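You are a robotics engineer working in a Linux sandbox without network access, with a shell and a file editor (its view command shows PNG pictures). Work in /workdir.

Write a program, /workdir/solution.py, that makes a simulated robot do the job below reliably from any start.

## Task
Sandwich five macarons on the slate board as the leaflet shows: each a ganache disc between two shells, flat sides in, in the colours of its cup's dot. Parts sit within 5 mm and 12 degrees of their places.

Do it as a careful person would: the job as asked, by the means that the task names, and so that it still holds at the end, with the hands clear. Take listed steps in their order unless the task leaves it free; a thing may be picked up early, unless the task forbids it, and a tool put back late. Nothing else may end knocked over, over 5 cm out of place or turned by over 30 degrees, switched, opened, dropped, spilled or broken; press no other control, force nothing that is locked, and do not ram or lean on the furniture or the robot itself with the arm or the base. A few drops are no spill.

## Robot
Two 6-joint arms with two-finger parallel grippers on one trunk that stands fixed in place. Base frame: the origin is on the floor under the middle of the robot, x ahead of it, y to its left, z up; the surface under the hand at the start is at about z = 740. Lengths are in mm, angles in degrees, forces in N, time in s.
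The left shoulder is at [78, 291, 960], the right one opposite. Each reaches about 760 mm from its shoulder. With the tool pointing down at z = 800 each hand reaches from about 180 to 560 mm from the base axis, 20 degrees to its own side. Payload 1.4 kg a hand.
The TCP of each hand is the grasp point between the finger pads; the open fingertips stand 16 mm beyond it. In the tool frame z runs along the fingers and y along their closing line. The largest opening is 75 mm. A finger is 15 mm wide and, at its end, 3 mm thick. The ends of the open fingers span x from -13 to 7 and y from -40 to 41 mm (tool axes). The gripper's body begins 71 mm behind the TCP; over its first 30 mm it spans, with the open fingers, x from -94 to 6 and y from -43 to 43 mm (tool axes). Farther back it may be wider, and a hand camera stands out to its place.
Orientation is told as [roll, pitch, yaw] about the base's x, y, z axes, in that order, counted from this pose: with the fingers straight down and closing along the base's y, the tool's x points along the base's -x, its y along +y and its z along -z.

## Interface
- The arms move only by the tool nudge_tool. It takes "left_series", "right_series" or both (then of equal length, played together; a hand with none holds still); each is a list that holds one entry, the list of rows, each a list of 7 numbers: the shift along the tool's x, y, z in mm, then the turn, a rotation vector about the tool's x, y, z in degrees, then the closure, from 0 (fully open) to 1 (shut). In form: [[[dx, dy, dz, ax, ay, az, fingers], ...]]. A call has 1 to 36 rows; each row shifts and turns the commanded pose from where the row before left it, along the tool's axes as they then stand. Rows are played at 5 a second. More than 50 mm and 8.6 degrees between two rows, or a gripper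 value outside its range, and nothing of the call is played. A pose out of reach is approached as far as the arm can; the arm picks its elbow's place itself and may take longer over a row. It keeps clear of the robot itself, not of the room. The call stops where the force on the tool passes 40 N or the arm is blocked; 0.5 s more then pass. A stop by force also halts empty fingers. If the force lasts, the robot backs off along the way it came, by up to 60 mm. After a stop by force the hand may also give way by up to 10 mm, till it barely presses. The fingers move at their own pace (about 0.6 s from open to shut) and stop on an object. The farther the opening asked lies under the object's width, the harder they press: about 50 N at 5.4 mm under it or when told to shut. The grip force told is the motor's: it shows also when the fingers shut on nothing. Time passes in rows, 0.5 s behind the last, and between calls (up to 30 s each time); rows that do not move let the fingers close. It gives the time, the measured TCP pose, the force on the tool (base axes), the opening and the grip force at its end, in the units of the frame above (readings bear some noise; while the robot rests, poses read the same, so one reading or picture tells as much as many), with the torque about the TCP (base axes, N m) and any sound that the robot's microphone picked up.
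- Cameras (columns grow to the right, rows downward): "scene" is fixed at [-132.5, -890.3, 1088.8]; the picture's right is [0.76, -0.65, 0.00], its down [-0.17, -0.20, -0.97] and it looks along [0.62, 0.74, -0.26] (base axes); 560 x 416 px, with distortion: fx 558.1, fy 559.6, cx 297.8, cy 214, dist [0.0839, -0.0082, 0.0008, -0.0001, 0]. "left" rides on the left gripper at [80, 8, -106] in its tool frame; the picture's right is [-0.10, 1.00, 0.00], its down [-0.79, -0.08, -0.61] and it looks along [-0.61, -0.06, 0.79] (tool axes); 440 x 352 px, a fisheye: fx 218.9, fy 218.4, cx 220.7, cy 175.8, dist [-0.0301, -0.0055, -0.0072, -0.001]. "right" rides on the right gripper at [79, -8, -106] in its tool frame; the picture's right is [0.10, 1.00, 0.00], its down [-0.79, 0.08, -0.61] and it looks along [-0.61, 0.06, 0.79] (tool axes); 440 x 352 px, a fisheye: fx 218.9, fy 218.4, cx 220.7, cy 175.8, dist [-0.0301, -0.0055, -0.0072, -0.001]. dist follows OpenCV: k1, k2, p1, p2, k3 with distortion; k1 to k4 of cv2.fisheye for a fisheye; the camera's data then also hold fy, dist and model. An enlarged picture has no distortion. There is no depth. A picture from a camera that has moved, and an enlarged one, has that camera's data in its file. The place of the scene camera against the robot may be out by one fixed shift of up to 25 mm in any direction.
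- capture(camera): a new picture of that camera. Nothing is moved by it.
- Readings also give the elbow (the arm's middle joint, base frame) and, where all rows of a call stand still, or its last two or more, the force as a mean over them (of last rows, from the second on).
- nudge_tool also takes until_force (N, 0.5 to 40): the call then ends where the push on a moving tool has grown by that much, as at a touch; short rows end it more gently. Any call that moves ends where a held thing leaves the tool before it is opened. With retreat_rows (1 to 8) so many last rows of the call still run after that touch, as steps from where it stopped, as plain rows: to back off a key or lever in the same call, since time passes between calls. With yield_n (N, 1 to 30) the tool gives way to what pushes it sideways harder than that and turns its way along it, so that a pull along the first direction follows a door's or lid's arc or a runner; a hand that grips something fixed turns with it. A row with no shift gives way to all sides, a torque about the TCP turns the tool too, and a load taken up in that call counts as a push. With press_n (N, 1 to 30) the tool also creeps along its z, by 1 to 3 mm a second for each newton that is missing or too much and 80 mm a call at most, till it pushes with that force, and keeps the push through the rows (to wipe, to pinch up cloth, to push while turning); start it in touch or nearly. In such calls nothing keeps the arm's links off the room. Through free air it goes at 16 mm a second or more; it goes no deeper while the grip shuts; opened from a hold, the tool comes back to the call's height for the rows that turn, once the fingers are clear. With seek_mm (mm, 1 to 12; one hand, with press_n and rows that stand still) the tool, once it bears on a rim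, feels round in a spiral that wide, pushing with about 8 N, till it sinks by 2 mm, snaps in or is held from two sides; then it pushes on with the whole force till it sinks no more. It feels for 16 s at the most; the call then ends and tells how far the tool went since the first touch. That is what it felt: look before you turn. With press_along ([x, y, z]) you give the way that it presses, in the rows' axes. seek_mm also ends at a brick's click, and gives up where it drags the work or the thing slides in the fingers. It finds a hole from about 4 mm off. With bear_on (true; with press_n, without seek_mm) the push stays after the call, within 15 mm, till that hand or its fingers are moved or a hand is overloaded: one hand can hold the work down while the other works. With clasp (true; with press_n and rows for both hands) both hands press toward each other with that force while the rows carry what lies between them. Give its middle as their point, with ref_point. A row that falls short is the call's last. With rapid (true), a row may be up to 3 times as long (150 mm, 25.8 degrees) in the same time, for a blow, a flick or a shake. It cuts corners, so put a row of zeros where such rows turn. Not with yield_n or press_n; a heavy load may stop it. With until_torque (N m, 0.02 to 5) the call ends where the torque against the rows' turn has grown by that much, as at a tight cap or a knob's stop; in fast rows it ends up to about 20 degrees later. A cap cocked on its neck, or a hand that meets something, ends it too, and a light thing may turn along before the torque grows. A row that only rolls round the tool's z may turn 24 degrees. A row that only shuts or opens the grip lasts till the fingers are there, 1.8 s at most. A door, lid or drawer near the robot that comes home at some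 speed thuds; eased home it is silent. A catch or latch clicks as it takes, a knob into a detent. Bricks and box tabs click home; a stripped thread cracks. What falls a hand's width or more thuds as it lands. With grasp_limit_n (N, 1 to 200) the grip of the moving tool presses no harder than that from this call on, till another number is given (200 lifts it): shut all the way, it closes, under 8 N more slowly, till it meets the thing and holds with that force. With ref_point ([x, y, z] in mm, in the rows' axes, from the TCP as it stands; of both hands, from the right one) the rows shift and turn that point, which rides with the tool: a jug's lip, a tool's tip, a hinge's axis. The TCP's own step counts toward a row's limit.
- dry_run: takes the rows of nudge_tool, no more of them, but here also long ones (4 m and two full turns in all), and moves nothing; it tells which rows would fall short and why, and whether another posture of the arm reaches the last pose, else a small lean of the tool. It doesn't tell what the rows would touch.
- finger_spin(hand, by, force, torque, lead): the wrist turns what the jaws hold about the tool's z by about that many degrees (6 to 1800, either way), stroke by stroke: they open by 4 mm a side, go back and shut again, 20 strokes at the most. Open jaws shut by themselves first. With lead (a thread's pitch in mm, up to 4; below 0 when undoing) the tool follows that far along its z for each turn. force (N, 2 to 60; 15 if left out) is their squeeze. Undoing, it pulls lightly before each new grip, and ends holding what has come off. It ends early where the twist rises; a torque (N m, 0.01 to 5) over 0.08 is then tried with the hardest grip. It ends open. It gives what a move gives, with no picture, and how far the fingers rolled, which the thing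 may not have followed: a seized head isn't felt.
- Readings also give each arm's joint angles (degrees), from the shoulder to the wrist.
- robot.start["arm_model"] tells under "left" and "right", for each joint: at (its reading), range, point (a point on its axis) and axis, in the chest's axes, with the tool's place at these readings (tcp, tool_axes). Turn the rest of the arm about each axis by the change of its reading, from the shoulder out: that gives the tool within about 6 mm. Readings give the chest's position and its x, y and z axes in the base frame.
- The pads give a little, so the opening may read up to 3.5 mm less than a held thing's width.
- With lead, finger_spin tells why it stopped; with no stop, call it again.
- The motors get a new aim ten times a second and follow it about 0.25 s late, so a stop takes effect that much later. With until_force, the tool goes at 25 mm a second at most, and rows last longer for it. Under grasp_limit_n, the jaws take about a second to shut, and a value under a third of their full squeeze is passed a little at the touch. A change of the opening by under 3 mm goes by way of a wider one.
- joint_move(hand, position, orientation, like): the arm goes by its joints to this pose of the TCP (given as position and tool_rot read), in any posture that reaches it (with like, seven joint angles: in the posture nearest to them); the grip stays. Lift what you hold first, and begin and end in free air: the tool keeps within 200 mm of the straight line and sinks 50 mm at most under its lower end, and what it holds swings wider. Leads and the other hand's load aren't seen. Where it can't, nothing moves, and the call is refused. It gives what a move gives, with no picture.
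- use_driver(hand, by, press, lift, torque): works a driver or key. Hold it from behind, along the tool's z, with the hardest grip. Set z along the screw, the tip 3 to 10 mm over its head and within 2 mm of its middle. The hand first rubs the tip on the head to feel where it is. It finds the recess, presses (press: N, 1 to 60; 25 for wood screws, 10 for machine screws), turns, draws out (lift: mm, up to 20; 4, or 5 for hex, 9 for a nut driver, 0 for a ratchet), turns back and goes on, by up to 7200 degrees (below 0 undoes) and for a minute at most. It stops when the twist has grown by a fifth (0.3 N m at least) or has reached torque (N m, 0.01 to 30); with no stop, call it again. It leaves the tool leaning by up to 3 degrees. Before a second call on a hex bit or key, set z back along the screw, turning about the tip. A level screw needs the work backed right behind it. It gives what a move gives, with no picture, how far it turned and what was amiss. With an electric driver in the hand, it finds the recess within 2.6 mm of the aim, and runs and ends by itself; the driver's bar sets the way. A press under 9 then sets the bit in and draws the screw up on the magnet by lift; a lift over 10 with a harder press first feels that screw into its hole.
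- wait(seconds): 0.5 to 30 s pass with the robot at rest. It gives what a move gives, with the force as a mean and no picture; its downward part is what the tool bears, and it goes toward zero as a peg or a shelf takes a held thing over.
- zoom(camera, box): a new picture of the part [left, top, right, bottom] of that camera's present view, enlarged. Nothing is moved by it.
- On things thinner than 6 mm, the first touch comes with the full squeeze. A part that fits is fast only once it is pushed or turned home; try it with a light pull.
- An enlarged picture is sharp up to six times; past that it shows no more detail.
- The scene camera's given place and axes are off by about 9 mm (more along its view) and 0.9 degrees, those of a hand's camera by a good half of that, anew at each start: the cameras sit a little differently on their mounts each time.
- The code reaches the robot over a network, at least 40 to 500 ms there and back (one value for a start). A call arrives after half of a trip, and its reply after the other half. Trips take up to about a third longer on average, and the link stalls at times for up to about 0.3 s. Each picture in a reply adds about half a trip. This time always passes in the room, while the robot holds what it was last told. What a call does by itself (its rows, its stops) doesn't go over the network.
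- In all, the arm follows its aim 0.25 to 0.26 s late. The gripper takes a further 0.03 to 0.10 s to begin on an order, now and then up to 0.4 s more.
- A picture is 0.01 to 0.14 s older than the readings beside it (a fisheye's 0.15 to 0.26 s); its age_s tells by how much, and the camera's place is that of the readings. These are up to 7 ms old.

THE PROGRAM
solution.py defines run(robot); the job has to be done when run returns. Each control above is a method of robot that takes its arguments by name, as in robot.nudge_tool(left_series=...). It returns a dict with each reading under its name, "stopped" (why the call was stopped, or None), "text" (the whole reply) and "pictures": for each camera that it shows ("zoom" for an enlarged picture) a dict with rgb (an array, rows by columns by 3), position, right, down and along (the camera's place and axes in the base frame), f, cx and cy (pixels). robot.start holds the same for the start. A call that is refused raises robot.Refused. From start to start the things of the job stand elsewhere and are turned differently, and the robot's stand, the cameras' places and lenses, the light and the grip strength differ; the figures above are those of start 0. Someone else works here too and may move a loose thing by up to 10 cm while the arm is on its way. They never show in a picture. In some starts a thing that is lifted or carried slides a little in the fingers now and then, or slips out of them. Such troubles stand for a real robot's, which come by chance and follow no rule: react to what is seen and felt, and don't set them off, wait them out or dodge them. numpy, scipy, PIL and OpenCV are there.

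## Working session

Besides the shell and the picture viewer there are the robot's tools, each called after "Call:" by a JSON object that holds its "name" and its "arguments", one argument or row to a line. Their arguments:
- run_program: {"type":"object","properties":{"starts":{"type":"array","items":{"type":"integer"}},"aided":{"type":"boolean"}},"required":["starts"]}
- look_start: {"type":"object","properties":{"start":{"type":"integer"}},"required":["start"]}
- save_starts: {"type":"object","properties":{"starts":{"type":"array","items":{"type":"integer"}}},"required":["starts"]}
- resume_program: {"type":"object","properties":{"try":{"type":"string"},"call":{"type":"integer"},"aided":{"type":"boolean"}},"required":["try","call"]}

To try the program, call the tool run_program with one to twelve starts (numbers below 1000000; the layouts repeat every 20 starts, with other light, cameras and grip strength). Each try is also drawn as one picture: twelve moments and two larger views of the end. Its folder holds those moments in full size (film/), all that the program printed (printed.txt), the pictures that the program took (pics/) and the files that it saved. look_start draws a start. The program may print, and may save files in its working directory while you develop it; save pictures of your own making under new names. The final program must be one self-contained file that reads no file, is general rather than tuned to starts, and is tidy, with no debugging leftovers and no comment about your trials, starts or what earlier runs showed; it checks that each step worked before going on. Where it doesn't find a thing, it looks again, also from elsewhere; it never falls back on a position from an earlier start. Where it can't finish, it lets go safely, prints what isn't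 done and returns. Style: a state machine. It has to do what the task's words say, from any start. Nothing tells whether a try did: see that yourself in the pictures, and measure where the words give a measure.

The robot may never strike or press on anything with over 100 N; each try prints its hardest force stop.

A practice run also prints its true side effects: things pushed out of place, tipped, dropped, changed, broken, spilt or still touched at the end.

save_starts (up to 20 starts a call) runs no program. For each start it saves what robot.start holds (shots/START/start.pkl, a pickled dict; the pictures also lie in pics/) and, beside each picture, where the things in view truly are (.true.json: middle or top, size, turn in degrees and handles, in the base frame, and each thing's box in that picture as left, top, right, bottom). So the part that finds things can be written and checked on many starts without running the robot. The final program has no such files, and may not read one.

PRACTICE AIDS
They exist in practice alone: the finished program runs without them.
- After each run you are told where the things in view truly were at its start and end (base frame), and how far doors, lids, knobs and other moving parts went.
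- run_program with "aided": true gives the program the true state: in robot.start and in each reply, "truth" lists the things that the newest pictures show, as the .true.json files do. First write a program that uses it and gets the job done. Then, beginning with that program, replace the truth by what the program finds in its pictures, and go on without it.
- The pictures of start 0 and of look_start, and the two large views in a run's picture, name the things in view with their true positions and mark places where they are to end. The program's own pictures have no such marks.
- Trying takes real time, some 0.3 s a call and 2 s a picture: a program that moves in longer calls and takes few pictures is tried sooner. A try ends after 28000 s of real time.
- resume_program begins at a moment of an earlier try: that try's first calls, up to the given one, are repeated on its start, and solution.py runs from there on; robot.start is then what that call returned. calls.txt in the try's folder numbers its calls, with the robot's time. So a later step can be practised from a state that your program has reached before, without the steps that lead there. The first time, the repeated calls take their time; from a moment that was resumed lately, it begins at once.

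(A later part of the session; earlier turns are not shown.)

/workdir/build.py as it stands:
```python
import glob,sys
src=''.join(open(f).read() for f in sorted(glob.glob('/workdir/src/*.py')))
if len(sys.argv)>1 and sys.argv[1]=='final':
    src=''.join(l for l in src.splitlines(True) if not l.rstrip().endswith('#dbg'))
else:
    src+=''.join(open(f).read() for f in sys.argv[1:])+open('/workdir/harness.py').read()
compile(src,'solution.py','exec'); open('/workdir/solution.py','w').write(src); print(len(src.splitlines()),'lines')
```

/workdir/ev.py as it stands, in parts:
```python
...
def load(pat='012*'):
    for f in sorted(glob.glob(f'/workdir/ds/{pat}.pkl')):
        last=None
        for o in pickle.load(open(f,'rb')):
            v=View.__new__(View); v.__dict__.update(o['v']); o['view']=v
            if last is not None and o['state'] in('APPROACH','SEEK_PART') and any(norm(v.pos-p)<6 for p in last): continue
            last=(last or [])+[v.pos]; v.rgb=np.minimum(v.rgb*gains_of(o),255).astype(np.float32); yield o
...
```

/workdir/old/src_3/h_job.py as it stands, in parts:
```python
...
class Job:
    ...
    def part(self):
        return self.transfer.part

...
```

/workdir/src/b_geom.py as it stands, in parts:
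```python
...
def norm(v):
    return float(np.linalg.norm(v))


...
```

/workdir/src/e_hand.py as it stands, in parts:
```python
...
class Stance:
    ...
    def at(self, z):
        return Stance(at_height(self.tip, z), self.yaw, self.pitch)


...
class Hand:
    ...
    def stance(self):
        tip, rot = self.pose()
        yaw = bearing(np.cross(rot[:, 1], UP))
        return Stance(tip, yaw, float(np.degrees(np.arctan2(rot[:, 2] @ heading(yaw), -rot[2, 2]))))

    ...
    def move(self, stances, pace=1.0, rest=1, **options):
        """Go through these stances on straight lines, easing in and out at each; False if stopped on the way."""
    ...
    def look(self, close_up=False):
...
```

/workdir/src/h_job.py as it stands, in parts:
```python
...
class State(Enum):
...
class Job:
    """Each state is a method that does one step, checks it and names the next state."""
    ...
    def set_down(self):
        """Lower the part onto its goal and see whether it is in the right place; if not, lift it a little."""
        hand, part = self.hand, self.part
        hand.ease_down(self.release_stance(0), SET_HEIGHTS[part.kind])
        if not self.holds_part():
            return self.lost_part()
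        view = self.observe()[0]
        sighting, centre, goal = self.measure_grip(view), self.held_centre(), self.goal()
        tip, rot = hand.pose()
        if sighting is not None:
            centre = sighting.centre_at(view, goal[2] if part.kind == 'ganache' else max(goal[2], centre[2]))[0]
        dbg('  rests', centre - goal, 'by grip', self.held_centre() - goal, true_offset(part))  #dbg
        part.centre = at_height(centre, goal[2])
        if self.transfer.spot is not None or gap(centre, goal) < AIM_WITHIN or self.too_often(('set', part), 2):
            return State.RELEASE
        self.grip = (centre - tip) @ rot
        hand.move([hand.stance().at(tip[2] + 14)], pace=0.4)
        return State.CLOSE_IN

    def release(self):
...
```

```bash
cd /workdir && ls runs/038_start353/pics | grep -E "^(36|37|38)" | tr '\n' ' '; echo; python3 - <<'E'
import json,glob,numpy as np
np.set_printoptions(precision=1,suppress=True)
for f in sorted(glob.glob('runs/038_start353/pics/*.json')):
    n=int(f.split('/')[-1][:3])
    if 330<=n<=388:
        d=json.load(open(f)); R=np.array([d['right'],d['down'],d['along']]).T
        Rm=np.array([[0.098,0.995,0],[-0.787,0.078,-0.612],[-0.609,0.06,0.791]]).T
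        Rt=R@Rm.T; tcp=np.array(d['position'])-Rt@[79.5,-7.8,-106.3]
        print(n,np.array(d['position']),'tip',tcp+Rt@[6.5,0,16],'zaxis',np.round(Rt[:,2],2).tolist())
E
sed -n '358,392p' runs/038_start353/calls.txt | tr '\n' ';'; head -3 runs/038_start353/calls.txt
```

```text
360_zoom.json 360_zoom.png 362_zoom.json 362_zoom.png 364_zoom.json 364_zoom.png 373_zoom.json 373_zoom.png 375_zoom.json 375_zoom.png 377_zoom.json 377_zoom.png 380_zoom.json 380_zoom.png 383_zoom.json 383_zoom.png 386_zoom.json 386_zoom.png 389_zoom.json 389_zoom.png 
332 [262.8  89.8 903.7] tip [332.7  12.1 806.6] zaxis [0.16, -0.23, -0.96]
335 [265.1  89.7 882.3] tip [335.1  10.  786.9] zaxis [0.17, -0.25, -0.96]
338 [264.8  92.3 874.7] tip [335.2  13.7 778.7] zaxis [0.17, -0.24, -0.96]
341 [263.5  92.5 904.2] tip [333.8  13.9 808.1] zaxis [0.17, -0.24, -0.96]
343 [249.2 297.1 905.9] tip [354.2 288.7 809.8] zaxis [0.28, -0.04, -0.96]
345 [247.  297.2 858. ] tip [351.8 288.6 761.6] zaxis [0.28, -0.04, -0.96]
352 [287.1 -32.3 904.2] tip [ 343.8 -121.9  808.7] zaxis [0.13, -0.27, -0.96]
354 [286.8 -30.3 883. ] tip [ 341.7 -120.9  787.4] zaxis [0.12, -0.27, -0.96]
357 [285.4 -30.3 876.5] tip [ 340.4 -120.4  780.6] zaxis [0.12, -0.27, -0.96]
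360 [283.3 -31.2 907.1] tip [ 338.6 -120.3  810.4] zaxis [0.12, -0.26, -0.96]
362 [378.5 289.6 896.6] tip [491.3 280.  809.7] zaxis [0.36, -0.05, -0.93]
364 [375.4 290.2 848.6] tip [488.4 280.5 762. ] zaxis [0.37, -0.05, -0.93]
373 [292.5 -86.1 894.1] tip [ 347.3 -186.1  808.3] zaxis [0.15, -0.34, -0.93]
375 [292.8 -90.4 880.1] tip [ 346.9 -190.9  794.6] zaxis [0.15, -0.35, -0.93]
377 [289.2 -87.9 867.5] tip [ 343.8 -187.9  781.6] zaxis [0.15, -0.35, -0.93]
380 [292.  -90.4 875.3] tip [ 346.4 -191.3  790.4] zaxis [0.15, -0.35, -0.92]
383 [290.2 -87.9 866. ] tip [ 344.4 -188.2  780.3] zaxis [0.15, -0.35, -0.93]
386 [292.4 -88.8 899.1] tip [ 346.7 -189.7  814.2] zaxis [0.15, -0.35, -0.92]
358 633.2 s nudge_tool;359 634.5 s nudge_tool;360 637.4 s nudge_tool;361 639.2 s nudge_tool;362 643.0 s nudge_tool;363 643.3 s zoom;364 645.1 s nudge_tool;365 645.4 s zoom;366 647.0 s nudge_tool;367 648.3 s nudge_tool;368 648.6 s zoom;369 650.4 s nudge_tool;370 651.6 s nudge_tool;371 652.0 s zoom;372 653.7 s nudge_tool;373 655.0 s nudge_tool;374 655.3 s zoom;375 657.2 s nudge_tool;376 658.7 s nudge_tool;377 659.0 s zoom;378 660.6 s nudge_tool;379 661.9 s nudge_tool;380 662.3 s zoom;381 663.8 s nudge_tool;382 665.5 s nudge_tool;383 665.8 s zoom;384 672.7 s nudge_tool;385 677.0 s nudge_tool;386 677.4 s zoom;387 679.1 s nudge_tool;388 679.4 s zoom;389 681.3 s nudge_tool;390 682.7 s nudge_tool;391 684.8 s nudge_tool;392 686.4 s nudge_tool;1 3.4 s nudge_tool
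2 6.8 s nudge_tool
3 7.1 s capture
```

```bash
cd /workdir && python3 - <<'E'
import glob,re,numpy as np,collections
np.set_printoptions(precision=2,suppress=True)
num=r'\[\s*([-\d.e]+)\s+([-\d.e]+)\s+([-\d.e]+)\s*\]'
R=collections.defaultdict(list); C=collections.defaultdict(list); retry=collections.Counter(); sets=collections.Counter()
for f in sorted(glob.glob('runs/02[1-9]*/log.txt')+glob.glob('runs/03*/log.txt')):
    cur=None; last=None
    for l in open(f):
        if l.startswith('=='):
            t=l.split(); cur=' '.join(t[2:])
            k=cur.split()[1] if len(cur.split())>1 else ''
            if t[1]=='SET_DOWN': sets[k]+=1
            if t[1]=='CLOSE_IN' and last=='SET_DOWN': retry[k]+=1
            last=t[1]
        elif l.startswith('  rests') or l.startswith('  check'):
            v=re.findall(num,l)
            if 'TRUE' in l and len(v)>=(3 if 'rests' in l else 2):
                est=np.array(v[0],float); tr=np.array(v[-1],float)
                if np.linalg.norm(tr[:2])<8: (R if 'rests' in l else C)[cur].append(np.r_[est[:2],tr[:2]])
print(sets,retry)
for k in sorted(R):
    a=np.array(R[k]); c=np.array(C[k]) if C[k] else np.zeros((1,4))
    print('%22s'%k,len(a),'rest est-true',(a[:,:2]-a[:,2:]).mean(0),(a[:,:2]-a[:,2:]).std(0),'true',a[:,2:].mean(0),'| check est-true',(c[:,:2]-c[:,2:]).mean(0),'true',c[:,2:].mean(0))
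E
```

```text
Counter({'upper': 392, 'lower': 344, 'ganache': 286}) Counter({'ganache': 32, 'upper': 32, 'lower': 25})
```

```bash
cd /workdir && grep -l TRUE runs/*/log.txt | tr '\n' ' '; echo; grep -h -A12 "== SET_DOWN vanilla" runs/01[5-9]*/log.txt | grep -E "rests" | head -20; grep -h -A8 "== CHECK vanilla" runs/0*/log.txt | grep -E "check" | tail -50 | cut -c1-150; ls ds | tr '\n' ' '
```

```text
runs/012_start0/log.txt runs/012_start13/log.txt runs/012_start15/log.txt runs/012_start3/log.txt runs/012_start6/log.txt runs/012_start8/log.txt runs/015_start1/log.txt runs/015_start12/log.txt runs/015_start14/log.txt runs/015_start17/log.txt runs/015_start2/log.txt runs/015_start20/log.txt runs/015_start23/log.txt runs/015_start26/log.txt runs/015_start28/log.txt runs/015_start33/log.txt runs/015_start35/log.txt runs/015_start9/log.txt runs/016_start10/log.txt runs/016_start11/log.txt runs/016_start14/log.txt runs/016_start16/log.txt runs/016_start18/log.txt runs/016_start19/log.txt runs/016_start20/log.txt runs/016_start28/log.txt runs/016_start33/log.txt runs/016_start4/log.txt runs/016_start5/log.txt runs/016_start7/log.txt runs/017_start0/log.txt runs/017_start11/log.txt runs/017_start13/log.txt runs/017_start3/log.txt runs/017_start6/log.txt runs/017_start8/log.txt runs/018_start40/log.txt runs/018_start43/log.txt runs/018_start46/log.txt runs/018_start48/log.txt runs/018_start49/log.txt runs/018_start51/log.txt runs/018_start52/log.txt runs/018_start53/log.txt runs/018_start54/log.txt runs/018_start55/log.txt runs/018_start56/log.txt runs/018_start8/log.txt runs/020_start21/log.txt runs/020_start22/log.txt runs/020_start24/log.txt runs/020_start25/log.txt runs/020_start27/log.txt runs/020_start29/log.txt runs/022_start104/log.txt runs/023_start122/log.txt runs/023_start124/log.txt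 runs/023_start125/log.txt runs/023_start131/log.txt runs/023_start132/log.txt runs/023_start133/log.txt runs/023_start134/log.txt runs/023_start135/log.txt runs/023_start138/log.txt runs/023_start139/log.txt runs/025_start201/log.txt runs/025_start203/log.txt runs/025_start209/log.txt runs/028_start109/log.txt runs/028_start125/log.txt runs/028_start132/log.txt runs/028_start135/log.txt runs/028_start201/log.txt runs/028_start202/log.txt runs/028_start203/log.txt runs/028_start209/log.txt runs/028_start212/log.txt runs/028_start213/log.txt runs/028_start214/log.txt runs/028_start215/log.txt runs/032_start220/log.txt runs/032_start222/log.txt runs/032_start223/log.txt runs/032_start226/log.txt runs/032_start227/log.txt runs/032_start228/log.txt runs/033_start223/log.txt runs/033_start226/log.txt runs/033_start227/log.txt runs/033_start229/log.txt runs/033_start232/log.txt runs/033_start233/log.txt runs/033_start234/log.txt runs/033_start235/log.txt runs/034_start222/log.txt runs/034_start226/log.txt runs/034_start227/log.txt runs/034_start233/log.txt runs/037_start335/log.txt 
  rests [1.8 0.4 0.8] by grip [0.9 0.1 1.7] True False ('TRUE', (array([ 2.5,  1.2, -0.4]), 0))
  rests [-0.6  0.5  0.8] by grip [-1.1  0.3  1.2] True False ('TRUE', (array([ 1.5,  1.3, -0.4]), 0))
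  rests [-1.6 -0.8  0.7] by grip [-1.4 -0.9  0.6] True False ('TRUE', (array([-0.4, -0.2, -0.4]), 0))
  rests [2.7 0.  0.8] by grip [ 1.1 -0.4  2.3] True False ('TRUE', (array([ 4.1, -0.1, -0.4]), 0))
  rests [ 0.2 -0.4  0.9] by grip [-1.3 -0.8  2.3] True False ('TRUE', (array([ 1.1, -0.1, -0.4]), 0))
  rests [1.6 0.6 0.3] by grip [0.6 0.3 1.2] True False ('TRUE', (array([ 3.4,  0.4, -0.4]), 1))
  rests [-0.7  0.3  0.6] by grip [-1.3 -0.3  1.3] True False ('TRUE', (array([ 1. ,  1.7, -0.4]), 0))
  rests [0.1 0.3 0.6] by grip [-0.7 -0.3  1.6] True False ('TRUE', (array([ 1.2,  0.6, -0.4]), 0))
  rests [2.7 1.8 0.3] by grip [0.9 0.6 2.2] True False ('TRUE', (array([ 3.5,  2.3, -0.4]), 1))
  rests [2.1 0.9 0.4] by grip [1.5 0.5 1.1] True False ('TRUE', (array([ 2.5,  1.3, -0.4]), 1))
  rests [-0.  -1.2  0.6] by grip [-0.6 -1.5  1.2] True False ('TRUE', (array([ 0.5, -0.7, -0.4]), 0))
  rests [0.7 0.6 0.7] by grip [-0.   0.5  1.4] True False ('TRUE', (array([ 1.5,  1.2, -0.4]), 0))
  rests [ 2.2 -0.2  0.2] by grip [ 1.6 -0.3  0.7] True False ('TRUE', (array([ 3. ,  0.7, -0.4]), 2))
  rests [1.7 0.9 0.3] by grip [1.3 0.8 0.7] True False ('TRUE', (array([ 2. ,  1.7, -0.4]), 2))
  rests [0.3 0.5 0.8] by grip [-0.6 -0.1  1.8] ('TRUE', (array([ 1.5,  1.9, -0.4]), 0))
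  rests [1.2 0.5 0.3] by grip [ 0.1 -0.3  1.5] ('TRUE', (array([ 0.5, -0.1,  0.6]), 4))
  rests [0.9 0.7 0.8] by grip [-0.2  0.4  1.8] ('TRUE', (array([ 1.8,  1.2, -0.4]), 0))
  rests [0.5 0.1 0.5] by grip [ 0.1 -0.   1. ] ('TRUE', (array([ 0.7,  0.4, -0.4]), 0))
  rests [0.2 0.5 0.7] by grip [-0.8  0.2  1.6] ('TRUE', (array([ 1.6,  0.9, -0.4]), 0))
  rests [0.8 0.2 0.7] by grip [ 0.  -0.1  1.5] ('TRUE', (array([ 1.6,  0.4, -0.4]), 0))
  check [1.4 0.1 0.4] 0.0 ('TRUE', (array([ 1.6,  0.1, -0.4]), 0))
  check [ 1.1 -1.3  0.3] -0.7794623257189166 ('TRUE', (array([ 1. , -0.3, -0.4]), 0))
  check [ 0.5 -1.   0.4] 0.3918114921548672 ('TRUE', (array([ 0.6, -0.6, -0.4]), 0))
  check [1.2 0.3 0.3] 0.4620595368578657 ('TRUE', (array([ 1.6,  0.8, -0.4]), 0))
  check [2.  1.8 0.3] 0.0 ('TRUE', (array([ 1.6,  2.4, -0.4]), 0))
  check [0.6 1.  0.3] 0.0 ('TRUE', (array([ 0.5,  1.2, -0.4]), 0))
  check [1.8 1.4 0.3] 0.0 ('TRUE', (array([ 1.8,  1.2, -0.4]), 0))
  check [1.2 1.6 0.4] 0.0 ('TRUE', (array([ 1.5,  2.3, -0.4]), 0))
  check [1.7 0.5 0.4] 0.0 ('TRUE', (array([ 1.5,  0.3, -0.4]), 0))
  check [0.8 1.5 0.3] 0.2345608939726398 ('TRUE', (array([ 1.7,  1.4, -0.4]), 0))
  check [1.9 1.9 0.4] 0.0 ('TRUE', (array([ 2.5,  2.2, -0.4]), 0))
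  check [3.1 0.9 0.3] 0.0 ('TRUE', (array([ 3.6,  0.4, -0.4]), 0))
  check [2.6 1.8 0.3] 0.0 ('TRUE', (array([ 2.6,  1.4, -0.4]), 0))
  check [2.2 1.7 0.7] 0.0 ('TRUE', (array([ 2.6,  1.4, -0.4]), 0))
  check [1.2 0.8 0.3] 0.0 ('TRUE', (array([ 0.9,  0.7, -0.4]), 0))
  check [0.7 0.7 0.3] -0.6055028984844536 ('TRUE', (array([ 0.5,  1.2, -0.4]), 0))
  check [0.2 0.6 0.4] 0.0 ('TRUE', (array([ 0.4,  0.4, -0.4]), 0))
  check [0.4 0.8 0.3] 0.0 ('TRUE', (array([ 1. ,  1.7, -0.4]), 0))
  check [1.8 1.4 0.4] 0.0 ('TRUE', (array([ 2. ,  2.7, -0.4]), 0))
  check [1.3 1.4 0.3] 0.0 ('TRUE', (array([ 1.5,  1.2, -0.4]), 0))
  check [-0.4 -0.4  0.4] 0.0 ('TRUE', (array([ 0.5,  0.3, -0.4]), 0))
  check [2.1 1.2 0.4] 0.0 ('TRUE', (array([ 2.5,  1.2, -0.4]), 0))
  check [0.2 0.4 0.3] -0.38321856354637873 ('TRUE', (array([0.5, 0.2, 0.6]), 0))
  check [2.1 0.7 0.4] -0.3168713692241075 ('TRUE', (array([ 2.6,  0.8, -0.4]), 0))
  check [0.9 0.7 0.3] 0.0 ('TRUE', (array([ 1.4,  0.4, -0.4]), 0))
  check [2.4 0.3 0.4] 0.0 ('TRUE', (array([ 3. ,  0.7, -0.4]), 0))
  check [0.4 0.8 0.4] 0.0 ('TRUE', (array([ 0.5,  1.3, -0.4]), 0))
  check [1.7 0.6 0.6] 0.0 ('TRUE', (array([1.5, 0.3, 0.6]), 1))
  check [2.2 1.7 0.3] 0.0 ('TRUE', (array([ 2.7,  1.4, -0.4]), 0))
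  check [0.6 0.1 0.4] -0.3419245365974075 ('TRUE', (array([ 1.5,  0.2, -0.4]), 0))
  check [ 0.2 -0.   0.4] -0.06203837996515962 ('TRUE', (array([ 0.1, -0.1,  0.6]), 1))
  check [1.7 0.5 0.3] 0.09918283929409573 ('TRUE', (array([ 1.6,  0.8, -0.4]), 0))
  check [ 0.2 -1.   0.2] 0.0 ('TRUE', (array([ 0.4, -0.6,  0.6]), 0))
  check [1.5 1.7 0.2] 0.0 ('TRUE', (array([ 2. ,  2.7, -0.4]), 0))
  check [0.3 1.2 0.4] 0.0 ('TRUE', (array([-0.4,  1.1, -0.4]), 0))
  check [2.5 0.1 0.3] 0.0 ('TRUE', (array([ 2.2, -0.4, -0.4]), 0))
  check [ 0.5 -0.6  0.3] 0.0 ('TRUE', (array([ 0.2, -0.4, -0.4]), 0))
  check [2.  0.8 0.2] 0.0 ('TRUE', (array([ 2.4,  0.4, -0.4]), 0))
  check [1.1 0.6 0.2] 0.0 ('TRUE', (array([ 2. ,  1.7, -0.4]), 0))
  check [0.2 0.2 0.3] 0.0 ('TRUE', (array([ 0.6,  0.1, -0.4]), 0))
  check [0.9 0.4 0.3] 0.22431080372259077 ('TRUE', (array([ 1. ,  0.7, -0.4]), 0))
  check [ 1.9 -0.1  0.4] 0.0 ('TRUE', (array([ 2.5,  0.3, -0.4]), 0))
  check [2.  0.9 0.4] 0.0 ('TRUE', (array([ 2.5,  1.3, -0.4]), 0))
  check [2.9 0.2 0.3] 0.03602223380836924 ('TRUE', (array([ 3.7,  0.4, -0.4]), 0))
  check [1.6 1.1 0.4] 0.0 ('TRUE', (array([1.5, 0.2, 0.6]), 0))
  check [ 1.1 -0.2  0.4] 0.0538834183582413 ('TRUE', (array([ 1.6, -0.2, -0.4]), 0))
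  check [1.5 1.1 0.2] 0.0 ('TRUE', (array([ 3. ,  1.7, -0.4]), 0))
  check [-0.2 -0.8  0.3] 0.0 ('TRUE', (array([-0.4, -0.9, -0.4]), 0))
  check [1.9 0.2 0.4] 0.0 ('TRUE', (array([ 1.5,  0.3, -0.4]), 0))
  check [1.4 0.1 0.3] 0.3428735297288048 ('TRUE', (array([ 1.5,  0.2, -0.4]), 0))
009_start0.pkl 009_start13.pkl 009_start6.pkl 009_start8.pkl 012_start0.pkl 012_start13.pkl 012_start15.pkl 012_start3.pkl 012_start6.pkl 012_start8.pkl 015_start1.pkl 015_start2.pkl 015_start20.pkl 015_start23.pkl 015_start26.pkl 015_start28.pkl 015_start33.pkl 015_start9.pkl 016_start10.pkl 016_start11.pkl 016_start14.pkl 016_start16.pkl 016_start18.pkl 016_start19.pkl 016_start4.pkl 016_start5.pkl 016_start7.pkl 018_start40.pkl 018_start43.pkl 018_start46.pkl 018_start48.pkl 018_start49.pkl 018_start51.pkl 018_start52.pkl 018_start53.pkl 018_start54.pkl 018_start55.pkl 018_start56.pkl 018_start8.pkl 020_start21.pkl 020_start22.pkl 020_start24.pkl 020_start25.pkl 020_start27.pkl 020_start29.pkl 022_start104.pkl 028_start132.pkl 028_start135.pkl 033_start227.pkl sv_012_start0.pkl sv_012_start13.pkl sv_012_start15.pkl sv_012_start3.pkl sv_012_start6.pkl sv_012_start8.pkl sv_015_start1.pkl sv_015_start12.pkl sv_015_start14.pkl sv_015_start17.pkl sv_015_start2.pkl sv_015_start20.pkl sv_015_start23.pkl sv_015_start26.pkl sv_015_start28.pkl sv_015_start33.pkl sv_015_start35.pkl sv_015_start9.pkl sv_016_start10.pkl sv_016_start11.pkl sv_016_start14.pkl sv_016_start16.pkl sv_016_start18.pkl sv_016_start19.pkl sv_016_start20.pkl sv_016_start28.pkl sv_016_start33.pkl sv_016_start4.pkl sv_016_start5.pkl sv_016_start7.pkl sv_017_start0.pkl sv_017_start11.pkl sv_017_start13.pkl sv_017_start3.pkl sv_017_start6.pkl sv_017_start8.pkl 
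```

```bash
cd /workdir && python3 - <<'E'
p='src/h_job.py'; s=open(p).read()
s=s.replace('''        """Lower the part onto its goal and see whether it is in the right place; if not, lift it a little."""
''','''        """Lower the part onto its goal and see whether it is in the right place; if not, lift it and aim anew.

        That may drag the part below it, which therefore gets another look."""
''')
s=s.replace('''        hand.move([hand.stance().at(tip[2] + 14)], pace=0.4)
        return State.CLOSE_IN
''','''        hand.move([hand.stance().at(tip[2] + 14)], pace=0.4)
        return State.CARRY if part.cup.stack else State.CLOSE_IN
''')
open(p,'w').write(s)
E
cat > x_retry.py <<'E'

_set_down = Job.set_down
def _forced(self):
    global AIM_WITHIN
    AIM_WITHIN = -1 if self.part.cup.stack and not self.tries['set', self.part] else 2.0
    return _set_down(self)
Job.set_down = _forced
E
python3 build.py x_retry.py && diff -r src old/src_5
```

```text
2156 lines
diff -r src/h_job.py old/src_5/h_job.py
385,387c385
<         """Lower the part onto its goal and see whether it is in the right place; if not, lift it and aim anew.
< 
<         That may drag the part below it, which therefore gets another look."""
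---
>         """Lower the part onto its goal and see whether it is in the right place; if not, lift it a little."""
403c401
<         return State.CARRY if part.cup.stack else State.CLOSE_IN
---
>         return State.CLOSE_IN
```

Call:
{"name": "run_program", "arguments": {
  "starts": [353,308,316,305],
  "aided": true
}}

```text
start 353: the program ran to its end; ended at 878 s after 524 calls; force stops 0; side effects: none; picture: runs/039_start353/film.png
truly, at the start (base frame, mm): slate board middle [339.0, -118.0, 749.0], turned -87.0 degrees; green shell middle [418.0, 216.0, 749.0], turned 86.0 degrees; chocolate ganache disc middle [424.0, -485.0, 748.0], turned -93.0 degrees; green shell middle [422.0, 301.0, 749.0], turned 63.0 degrees; yellow shell middle [218.0, 229.0, 749.0], turned 86.0 degrees; mango ganache disc middle [361.0, -415.0, 748.0], turned -93.0 degrees; yellow shell middle [222.0, 297.0, 749.0], turned -94.0 degrees; purple shell middle [351.0, 221.0, 749.0], turned 86.0 degrees; vanilla ganache disc middle [357.0, -481.0, 748.0], turned -93.0 degrees; purple shell middle [356.0, 288.0, 749.0], turned -94.0 degrees; brown shell middle [485.0, 212.0, 749.0], turned 86.0 degrees; caramel ganache disc middle [494.0, -422.0, 748.0], turned -93.0 degrees; brown shell middle [490.0, 280.0, 749.0], turned -94.0 degrees; blue shell middle [285.0, 225.0, 749.0], turned 86.0 degrees; raspberry ganache disc middle [428.0, -419.0, 748.0], turned -93.0 degrees; blue shell middle [289.0, 293.0, 749.0], turned -94.0 degrees
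truly, at the end (base frame, mm): slate board middle [339.0, -118.0, 749.0], turned -87.0 degrees; green shell middle [345.0, 15.0, 759.0], turned 55.0 degrees; chocolate ganache disc middle [346.0, 14.0, 768.0], turned -18.0 degrees; green shell middle [345.0, 15.0, 778.0], turned -28.0 degrees; yellow shell middle [349.0, -52.0, 759.0], turned 59.0 degrees; mango ganache disc middle [349.0, -52.0, 768.0], turned -31.0 degrees; yellow shell middle [350.0, -53.0, 778.0], turned 157.0 degrees; purple shell middle [352.0, -117.0, 759.0], turned 47.0 degrees; vanilla ganache disc middle [353.0, -117.0, 768.0], turned -29.0 degrees; purple shell middle [353.0, -118.0, 778.0], turned -146.0 degrees; brown shell middle [355.0, -184.0, 759.0], turned 23.0 degrees; caramel ganache disc middle [356.0, -187.0, 768.0], turned -56.0 degrees; brown shell middle [356.0, -183.0, 778.0], turned -150.0 degrees; blue shell middle [359.0, -249.0, 759.0], turned 28.0 degrees; raspberry ganache disc middle [359.0, -249.0, 768.0], turned -67.0 degrees; blue shell middle [359.0, -248.0, 778.0], turned 157.0 degrees

start 308: the program ran to its end; ended at 635 s after 473 calls; force stops 0; side effects: none; picture: runs/039_start308/film.png
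truly, at the start (base frame, mm): slate board middle [312.0, -147.0, 749.0], turned -71.0 degrees; green shell middle [467.0, 145.0, 749.0], turned 83.0 degrees; chocolate ganache disc middle [297.0, -542.0, 748.0], turned -90.0 degrees; green shell middle [476.0, 212.0, 749.0], turned -97.0 degrees; yellow shell middle [268.0, 170.0, 749.0], turned 83.0 degrees; mango ganache disc middle [228.0, -490.0, 748.0], turned -94.0 degrees; yellow shell middle [276.0, 237.0, 749.0], turned -97.0 degrees; purple shell middle [401.0, 153.0, 749.0], turned 83.0 degrees; vanilla ganache disc middle [230.0, -542.0, 748.0], turned -90.0 degrees; purple shell middle [409.0, 221.0, 749.0], turned -97.0 degrees; brown shell middle [534.0, 136.0, 749.0], turned 83.0 degrees; caramel ganache disc middle [364.0, -476.0, 748.0], turned -90.0 degrees; brown shell middle [542.0, 204.0, 749.0], turned -97.0 degrees; blue shell middle [334.0, 161.0, 749.0], turned 83.0 degrees; raspberry ganache disc middle [297.0, -476.0, 748.0], turned -90.0 degrees; blue shell middle [343.0, 229.0, 749.0], turned -97.0 degrees
truly, at the end (base frame, mm): slate board middle [312.0, -147.0, 749.0], turned -71.0 degrees; green shell middle [283.0, -18.0, 759.0], turned 19.0 degrees; chocolate ganache disc middle [284.0, -17.0, 768.0], turned 6.0 degrees; green shell middle [283.0, -18.0, 778.0], turned -140.0 degrees; yellow shell middle [303.0, -81.0, 759.0], turned 59.0 degrees; mango ganache disc middle [303.0, -82.0, 768.0], turned 54.0 degrees; yellow shell middle [304.0, -81.0, 778.0], turned -107.0 degrees; purple shell middle [324.0, -143.0, 759.0], turned 46.0 degrees; vanilla ganache disc middle [328.0, -139.0, 768.0], turned 21.0 degrees; purple shell middle [326.0, -142.0, 778.0], turned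 -144.0 degrees; brown shell middle [346.0, -205.0, 759.0], turned 25.0 degrees; caramel ganache disc middle [347.0, -206.0, 768.0], turned -42.0 degrees; brown shell middle [345.0, -205.0, 778.0], turned -161.0 degrees; blue shell middle [367.0, -268.0, 759.0], turned 29.0 degrees; raspberry ganache disc middle [365.0, -269.0, 768.0], turned -49.0 degrees; blue shell middle [367.0, -267.0, 778.0], turned -163.0 degrees

start 316: the program ran to its end; ended at 822 s after 486 calls; force stops 0; side effects: none; picture: runs/039_start316/film.png
truly, at the start (base frame, mm): slate board middle [329.0, -208.0, 749.0], turned -98.0 degrees; green shell middle [444.0, 96.0, 749.0], turned 87.0 degrees; chocolate ganache disc middle [470.0, -567.0, 748.0], turned -80.0 degrees; green shell middle [447.0, 164.0, 749.0], turned -93.0 degrees; yellow shell middle [243.0, 106.0, 749.0], turned 87.0 degrees; mango ganache disc middle [382.0, -501.0, 748.0], turned 39.0 degrees; yellow shell middle [246.0, 174.0, 749.0], turned -93.0 degrees; purple shell middle [377.0, 99.0, 749.0], turned 87.0 degrees; vanilla ganache disc middle [404.0, -578.0, 748.0], turned -80.0 degrees; purple shell middle [373.0, 172.0, 749.0], turned 10.0 degrees; brown shell middle [511.0, 93.0, 749.0], turned 87.0 degrees; caramel ganache disc middle [525.0, -491.0, 748.0], turned -80.0 degrees; brown shell middle [514.0, 160.0, 749.0], turned -93.0 degrees; blue shell middle [310.0, 102.0, 749.0], turned 87.0 degrees; raspberry ganache disc middle [459.0, -502.0, 748.0], turned -80.0 degrees; blue shell middle [313.0, 170.0, 749.0], turned -93.0 degrees
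truly, at the end (base frame, mm): slate board middle [329.0, -208.0, 749.0], turned -98.0 degrees; green shell middle [361.0, -79.0, 759.0], turned 93.0 degrees; chocolate ganache disc middle [361.0, -80.0, 768.0], turned -12.0 degrees; green shell middle [361.0, -80.0, 778.0], turned 172.0 degrees; yellow shell middle [352.0, -145.0, 759.0], turned 49.0 degrees; mango ganache disc middle [351.0, -145.0, 768.0], turned 98.0 degrees; yellow shell middle [353.0, -145.0, 778.0], turned -134.0 degrees; purple shell middle [342.0, -210.0, 759.0], turned 53.0 degrees; vanilla ganache disc middle [343.0, -210.0, 768.0], turned -24.0 degrees; purple shell middle [340.0, -211.0, 778.0], turned -29.0 degrees; brown shell middle [333.0, -276.0, 759.0], turned 2.0 degrees; caramel ganache disc middle [333.0, -276.0, 768.0], turned -69.0 degrees; brown shell middle [334.0, -275.0, 778.0], turned -169.0 degrees; blue shell middle [324.0, -341.0, 759.0], turned 20.0 degrees; raspberry ganache disc middle [322.0, -342.0, 768.0], turned -78.0 degrees; blue shell middle [322.0, -342.0, 778.0], turned -148.0 degrees

start 305: the program ran to its end; ended at 829 s after 537 calls; force stops 0; side effects: none; picture: runs/039_start305/film.png
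truly, at the start (base frame, mm): slate board middle [342.0, -207.0, 749.0], turned -91.0 degrees; green shell middle [483.0, 93.0, 749.0], turned 89.0 degrees; chocolate ganache disc middle [357.0, -599.0, 748.0], turned -84.0 degrees; green shell middle [484.0, 161.0, 749.0], turned -91.0 degrees; yellow shell middle [282.0, 98.0, 749.0], turned 89.0 degrees; mango ganache disc middle [283.0, -541.0, 748.0], turned -84.0 degrees; yellow shell middle [284.0, 166.0, 749.0], turned -91.0 degrees; purple shell middle [416.0, 95.0, 749.0], turned 89.0 degrees; vanilla ganache disc middle [290.0, -606.0, 748.0], turned -84.0 degrees; purple shell middle [417.0, 163.0, 749.0], turned -91.0 degrees; brown shell middle [550.0, 92.0, 749.0], turned 89.0 degrees; caramel ganache disc middle [432.0, -507.0, 748.0], turned -20.0 degrees; brown shell middle [551.0, 160.0, 749.0], turned -91.0 degrees; blue shell middle [349.0, 96.0, 749.0], turned 89.0 degrees; raspberry ganache disc middle [350.0, -533.0, 748.0], turned -84.0 degrees; blue shell middle [350.0, 164.0, 749.0], turned -91.0 degrees
truly, at the end (base frame, mm): slate board middle [342.0, -207.0, 749.0], turned -91.0 degrees; green shell middle [357.0, -75.0, 759.0], turned 33.0 degrees; chocolate ganache disc middle [356.0, -76.0, 768.0], turned 1.0 degrees; green shell middle [356.0, -75.0, 778.0], turned -126.0 degrees; yellow shell middle [356.0, -141.0, 759.0], turned 54.0 degrees; mango ganache disc middle [355.0, -141.0, 768.0], turned 8.0 degrees; yellow shell middle [358.0, -142.0, 778.0], turned -128.0 degrees; purple shell middle [355.0, -207.0, 759.0], turned 59.0 degrees; vanilla ganache disc middle [356.0, -207.0, 768.0], turned -15.0 degrees; purple shell middle [355.0, -209.0, 778.0], turned -126.0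 degrees; brown shell middle [355.0, -273.0, 759.0], turned 22.0 degrees; caramel ganache disc middle [354.0, -273.0, 768.0], turned 15.0 degrees; brown shell middle [356.0, -272.0, 778.0], turned -164.0 degrees; blue shell middle [354.0, -339.0, 759.0], turned 9.0 degrees; raspberry ganache disc middle [352.0, -339.0, 768.0], turned -82.0 degrees; blue shell middle [353.0, -339.0, 778.0], turned 172.0 degrees
```

```bash
cd /workdir; for s in 353 308 316 305; do echo "#### $s"; grep -E "^== (SET_DOWN|TURN_BACK|CHECK).*(upper|ganache)|^  below|^  rests|^  check" runs/039_start$s/log.txt | awk '/SET_DOWN.*upper/{f=1} f' | sed 's/array//g; s/by grip//' | cut -c1-130 | grep -vE "^== CHECK" | head -42; done
```

```text
#### 353
== SET_DOWN green upper shell
  rests [-0.4  0.3  0.6]  [-0.4  0.4  0.6] ('TRUE', (([-0.6,  0.5,  1.4]), 0))
  below [ 0.2 -0.7 -0.1] ('TRUE', (([ 0.4, -0.5, -0.4]), 0))
== SET_DOWN green upper shell
  rests [ 0.2 -0.   1.4]  [ 0.2 -0.1  1.4] ('TRUE', (([-0.6,  0.5,  2.4]), 0))
  check [-0.1  0.8  0.1] -1.0 ('TRUE', (([-0.6,  0.5,  0.4]), 0))
  below [0.2 1.2 0.1] ('TRUE', (([ 0.5,  0.3, -0.4]), 0))
== SET_DOWN purple upper shell
  rests [-0.5 -0.6  2. ]  [-0.4 -0.8  1.8] ('TRUE', (([-0.5, -1.7,  1.4]), 1))
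  below [0.4 0.8 0.2] ('TRUE', (([ 0.5,  0.3, -0.4]), 0))
== SET_DOWN purple upper shell
  rests [ 0.4 -2.2  2.1]  [ 0.3 -2.   2.3] ('TRUE', (([ 0.5, -1.7,  2.4]), 0))
  below [0.4 0.9 0.2] ('TRUE', (([ 0.5,  0.3, -0.4]), 0))
== SET_DOWN purple upper shell
  rests [0.4 0.6 1.1]  [0.5 0.5 1. ] ('TRUE', (([ 0.5, -0.7,  0.4]), 0))
  check [ 0.9 -0.1  0.1] -1.0 ('TRUE', (([ 0.5, -0.7,  0.4]), 0))
  below [-0.  -0.6  0.1] ('TRUE', (([ 0.1, -0.8, -0.4]), 0))
== SET_DOWN brown upper shell
  rests [-1.2  1.9  0.1]  [-1.1  1.7 -0.1] ('TRUE', (([-0.9,  1.2,  0.4]), 1))
  below [ 0.4 -2.8  0.1] ('TRUE', (([ 0.1, -3.8, -0.4]), 0))
== SET_DOWN brown upper shell
  rests [ 1.1 -2.6  3.5]  [ 1.  -2.4  3.6] ('TRUE', (([ 0.1, -1.8,  4.4]), 1))
  below [ 0.4 -2.8  0.2] ('TRUE', (([ 0.1, -3.8, -0.4]), 0))
== SET_DOWN brown upper shell
  rests [ 0.8 -0.4  2.2]  [ 0.7 -0.2  2.3] ('TRUE', (([0.1, 0.2, 2.4]), 1))
  check [ 0.6  0.2 -0.1] -1.0 ('TRUE', (([0.1, 0.2, 0.4]), 0))
  below [0.8 0.1 0.1] ('TRUE', (([-0. , -0.6, -0.4]), 0))
== SET_DOWN yellow upper shell
  rests [-3.8  0.3  2. ]  [-3.8  0.3  1.9] ('TRUE', (([-4. , -0.6,  1.4]), 1))
  below [0.9 0.1 0.1] ('TRUE', (([-0. , -0.6, -0.4]), 0))
== SET_DOWN yellow upper shell
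  rests [1.2 0.1 2.7]  [1.2 0.1 2.7] ('TRUE', (([ 1. , -0.6,  2.4]), 0))
  check [ 1.4 -0.6  0.1] -1.0 ('TRUE', (([ 1. , -1.6,  0.4]), 0))
== SET_DOWN blue upper shell
  rests [-0.5 -0.2  1.4]  [-0.5 -0.1  1.4] ('TRUE', (([ -0.4,   0.1, -18.6]), 180))
== SET_DOWN blue upper shell
  rests [ 2.6 -1.8  1.8]  [ 2.3 -1.6  2. ] ('TRUE', (([ -0.4,   0.1, -18.6]), 180))
  below [ 0.5  0.7 -0. ] ('TRUE', (([-0.4,  0.1, -0.4]), 0))
== SET_DOWN blue upper shell
  rests [-1.9 -1.1  1.1]  [-1.9 -1.1  1.1] ('TRUE', (([-2.4, -0.9,  1.4]), 1))
  below [0.6 0.7 0. ] ('TRUE', (([-0.4,  0.1, -0.4]), 0))
== SET_DOWN blue upper shell
#### 308
== SET_DOWN green upper shell
  rests [ 1.5 -0.4  1.9]  [ 1.5 -0.4  1.9] ('TRUE', (([ 2.2, -1.2,  1.4]), 0))
  below [ 1.9  1.  -0.1] ('TRUE', (([ 2.2,  0.8, -0.4]), 0))
== SET_DOWN green upper shell
  rests [-0.3 -0.   1.1]  [-0.3 -0.   1.1] ('TRUE', (([ 1.2, -0.2,  1.4]), 0))
  check [ 0.2 -0.5  0.1] -1.0 ('TRUE', (([ 1.2, -0.2,  0.4]), 0))
  below [1.6 2.6 0.1] ('TRUE', (([ 2.2,  2.6, -0.4]), 0))
== SET_DOWN purple upper shell
  rests [ 1.5 -3.   2.1]  [ 1.6 -3.2  2. ] ('TRUE', (([ 2.2, -3.4,  1.4]), 0))
  below [1.7 2.6 0.2] ('TRUE', (([ 2.2,  2.6, -0.4]), 0))
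== SET_DOWN purple upper shell
  rests [0.  0.8 0.6]  [0.  0.8 0.6] ('TRUE', (([0.2, 0.6, 0.4]), 1))
  check [1.5 1.1 0.1] -1.0 ('TRUE', (([1.2, 0.6, 0.4]), 0))
  below [-0.8 -0.6  0.2] ('TRUE', (([-0.3, -0.8, -0.4]), 0))
== SET_DOWN yellow upper shell
  rests [-0.  -1.6  2.4]  [ 0.  -1.7  2.4] ('TRUE', (([ 0.7, -2.8,  2.4]), 1))
  below [-0.8 -0.7  0.2] ('TRUE', (([-0.3, -0.8, -0.4]), 0))
== SET_DOWN yellow upper shell
  rests [0.1 0.4 0.2]  [0.1 0.4 0.2] ('TRUE', (([ 0.7, -0.8, -0.6]), 1))
  check [ 0.  -0.6  0.1] -1.0 ('TRUE', (([ 0.7, -0.8,  0.4]), 0))
  below [0.9 0.2 0.3] ('TRUE', (([ 0.7, -1. , -0.4]), 0))
== SET_DOWN brown upper shell
  rests [-2.5  5.9  1.6]  [-2.6  6.2  1.8] ('TRUE', (([-2.3,  4. ,  2.4]), 2))
  below [1.  0.  0.2] ('TRUE', (([ 0.7, -1. , -0.4]), 0))
== SET_DOWN brown upper shell
  rests [ 0.2 -0.8  2.3]  [ 0.1 -0.6  2.5] ('TRUE', (([-1.3,  0. ,  2.4]), 2))
  check [-0.3 -0.1 -0. ] -1.0 ('TRUE', (([-1.3,  0. ,  0.4]), 0))
== SET_DOWN blue upper shell
  rests [-1.   1.1  2.1]  [-0.9  1.   2. ] ('TRUE', (([ -0.7,  -0.6, -18.6]), 180))
  below [-1.8 -1.2  0.3] ('TRUE', (([-2.7, -1.6, -0.4]), 0))
== SET_DOWN blue upper shell
  rests [ 0.2 -0.7  1.8]  [ 0.1 -0.7  1.9] ('TRUE', (([-0.7, -1.6,  1.4]), 0))
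  below [-1.  -0.8 -0. ] ('TRUE', (([-2.7, -1.6, -0.4]), 0))
== SET_DOWN blue upper shell
  rests [0.9 0.3 2.5]  [0.9 0.3 2.5] ('TRUE', (([0.3, 0.4, 2.4]), 0))
  check [1.  1.3 0.2] -1.0 ('TRUE', (([-0.7,  0.4,  0.4]), 0))
  check [ 0.3 -0.3  0. ] -1.0 ('TRUE', (([ 1.2, -0.2,  0.4]), 0))
  check [ 0.2 -0.9  0.3] -1.0 ('TRUE', (([ 0.7, -0.8,  0.4]), 0))
  check [1.5 1.4 0.2] -1.0 ('TRUE', (([1.2, 0.6, 0.4]), 0))
  check [-1.3 -0.2  0.4] -1.0 ('TRUE', (([-1.3,  0. ,  0.4]), 0))
  check [0.8 1.2 0.2] -1.0 ('TRUE', (([-0.7,  0.4,  0.4]), 0))
#### 316
== SET_DOWN blue upper shell
  rests [-0.8  0.1  1.1]  [-0.9  0.1  1.2] ('TRUE', (([-1. , -0.4,  1.4]), 0))
  below [-0.8 -0.9  0. ] ('TRUE', (([-2. , -1.4, -0.4]), 0))
== SET_DOWN blue upper shell
  rests [-0.9 -0.4  1.1]  [-1.  -0.4  1.2] ('TRUE', (([-1. , -0.4,  1.4]), 0))
  check [-1.  -0.8  0.1] -1.0 ('TRUE', (([-2. , -1.4,  0.4]), 0))
  below [-0.4 -0.7  0.2] ('TRUE', (([-0.6, -0.5, -0.4]), 0))
== SET_DOWN yellow upper shell
  rests [-0.4  0.9  1.6]  [-0.4  0.8  1.7] ('TRUE', (([0.4, 0.5, 1.4]), 0))
  below [ 0.3 -0.2  0.1] ('TRUE', (([-0.6, -0.5, -0.4]), 0))
== SET_DOWN yellow upper shell
  rests [ 0.8 -0.4  0.8]  [ 0.7 -0.5  0.9] ('TRUE', (([ 1.4, -0.5,  0.4]), 1))
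  check [ 1.3 -0.3  0.2] -1.0 ('TRUE', (([ 1.4, -0.5,  0.4]), 0))
  below [0.9 0.  0.3] ('TRUE', (([ 0.6, -0.1, -0.4]), 0))
== SET_DOWN purple upper shell
  rests [-0.3 -0.6  0.4]  [-0.7 -0.8  0.7] ('TRUE', (([-2.4, -1.1,  1.4]), 1))
  below [ 0.8 -0.   0.3] ('TRUE', (([ 0.6, -0.1, -0.4]), 0))
== SET_DOWN purple upper shell
  rests [-0.9 -0.5  2. ]  [-0.7 -0.4  1.9] ('TRUE', (([-2.4, -1.1,  2.4]), 1))
  check [-2.5 -0.9  0.2] -1.0 ('TRUE', (([-2.4, -1.1,  0.4]), 0))
  below [ 0.1 -0.5 -0. ] ('TRUE', (([ 0.3, -0.8, -0.4]), 0))
== SET_DOWN green upper shell
  rests [-2.1  0.6  0.5]  [-2.1  0.6  0.4] ('TRUE', (([-1.7,  0.2,  0.4]), 1))
  below [-0.  -0.6 -0.1] ('TRUE', (([ 0.3, -0.8, -0.4]), 0))
== SET_DOWN green upper shell
  rests [0.5 0.4 1.1]  [0.6 0.4 1.1] ('TRUE', (([1.3, 0.2, 1.4]), 1))
  check [0.4 0.1 0.2] -1.0 ('TRUE', (([ 0.3, -0.8,  0.4]), 0))
== SET_DOWN brown upper shell
  rests [-1.4  0.3  1.5]  [-1.4  0.3  1.5] ('TRUE', (([ -0.2,  -0.8, -18.6]), 180))
  below [-0.4 -0.3  0.2] ('TRUE', (([-0.2, -0.8, -0.4]), 0))
== SET_DOWN brown upper shell
  rests [0.4 0.4 2.3]  [0.4 0.4 2.2] ('TRUE', (([0.8, 0.2, 2.4]), 0))
  below [-0.3 -0.3  0.2] ('TRUE', (([-0.2, -0.8, -0.4]), 0))
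== SET_DOWN brown upper shell
  rests [-0.1  0.   1.1]  [-0.2  0.1  1.1] ('TRUE', (([0.8, 0.2, 0.4]), 0))
  check [0.1 0.2 0.2] -1.0 ('TRUE', (([0.8, 0.2, 0.4]), 0))
  check [0.5 0.  0.3] -1.0 ('TRUE', (([ 0.3, -0.8,  0.4]), 0))
  check [ 0.7 -0.7  0.4] -1.0 ('TRUE', (([ 1.4, -0.5,  0.4]), 0))
  check [-2.3 -0.6  0.2] -1.0 ('TRUE', (([-2.4, -1.1,  0.4]), 0))
  check [0.3 0.2 0.3] -1.0 ('TRUE', (([0.8, 0.2, 0.4]), 0))
  check [-1.1 -0.9  0.2] -1.0 ('TRUE', (([-2. , -1.4,  0.4]), 0))
#### 305
== SET_DOWN yellow upper shell
  rests [0.3 1.5 2.3]  [0.3 1.6 2.2] ('TRUE', (([0.4, 2.2, 1.4]), 0))
  below [-0.4  1.   0. ] ('TRUE', (([-1.6,  1.2, -0.4]), 0))
== SET_DOWN yellow upper shell
  rests [ 1.  -0.7  2.9]  [ 1.1 -0.7  2.9] ('TRUE', (([1.4, 0.2, 2.4]), 1))
  check [ 1.7 -0.6  0.2] -0.9899053205759851 ('TRUE', (([ 1.4, -0.8,  0.4]), 0))
  below [-0.8 -0.1 -0.2] ('TRUE', (([-1.2,  0.2, -0.4]), 0))
== SET_DOWN blue upper shell
  rests [ 0.4 -0.7  1.1]  [ 0.2 -0.6  1.3] ('TRUE', (([-0.2, -0.8,  2.4]), 0))
  below [-1.  -0.  -0.1] ('TRUE', (([-1.2,  0.2, -0.4]), 0))
== SET_DOWN blue upper shell
  rests [0.7 0.3 2.7]  [0.8 0.3 2.7] ('TRUE', (([-0.2,  0.2,  3.4]), 0))
  check [-0.2  0.6  0. ] -1.0 ('TRUE', (([-0.2,  0.2,  0.4]), 0))
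  below [-1.  -0.8 -0.2] ('TRUE', (([-1.8, -0.7, -0.4]), 0))
== SET_DOWN green upper shell
  rests [0.9 0.8 1.7]  [0.9 0.9 1.8] ('TRUE', (([1.2, 1.3, 2.4]), 0))
  below [-1.3 -0.3 -0.3] ('TRUE', (([-1.8, -0.7, -0.4]), 0))
== SET_DOWN green upper shell
  rests [-0.9 -0.1  1.6]  [-0.8 -0.1  1.6] ('TRUE', (([-0.8,  0.3,  2.4]), 0))
  check [-0.7  0.1  0.1] -1.0 ('TRUE', (([-1.8,  0.3,  0.4]), 0))
  below [ 0.3 -0.2  0.3] ('TRUE', (([ 0.5,  0.2, -0.4]), 0))
== SET_DOWN purple upper shell
  rests [ 0.1 -2.5  2.5]  [ 0.4 -2.3  2.3] ('TRUE', (([ 0.5, -2.8,  2.4]), 1))
  below [ 0.3 -0.2  0.4] ('TRUE', (([ 0.5,  0.2, -0.4]), 0))
== SET_DOWN purple upper shell
  rests [-2.1 -0.6  2.8]  [-1.8 -0.4  2.6] ('TRUE', (([-1.5, -0.8,  3.4]), 1))
  below [ 0.3 -0.2  0.3] ('TRUE', (([ 0.5,  0.2, -0.4]), 0))
== SET_DOWN purple upper shell
  rests [ 0.9 -1.3  1.4]  [ 0.8 -1.2  1.4] ('TRUE', (([-0.5, -1.8,  2.4]), 1))
  check [-0.3 -2.   0. ] -1.0 ('TRUE', (([-0.5, -1.8,  0.4]), 0))
== SET_DOWN brown upper shell
  rests [-0.8  0.6  2.2]  [-0.7  0.5  2.2] ('TRUE', (([  0.7,   0.2, -18.6]), 180))
  below [-0.9  0.5  0.2] ('TRUE', (([-0.3,  0.2, -0.4]), 0))
== SET_DOWN brown upper shell
  rests [-0.3  0.1  1.2]  [-0.2  0.1  1.1] ('TRUE', (([0.7, 0.2, 0.4]), 2))
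  below [-0.9  0.4  0.3] ('TRUE', (([-0.3,  0.2, -0.4]), 0))
== SET_DOWN brown upper shell
  rests [1.  1.2 0.7]  [0.8 1.2 0.9] ('TRUE', (([1.7, 1.2, 0.4]), 1))
  check [ 2.   1.1 -0. ] -1.0 ('TRUE', (([1.7, 1.2, 0.4]), 0))
  check [-0.8  0.3  0.1] -1.0 ('TRUE', (([-1.8,  0.3,  0.4]), 0))
  check [ 1.5 -0.7  0.3] -0.9899053205759851 ('TRUE', (([ 1.4, -0.8,  0.4]), 0))
  check [-0.5 -2.1  0.1] -1.0 ('TRUE', (([-0.5, -1.8,  0.4]), 0))
```

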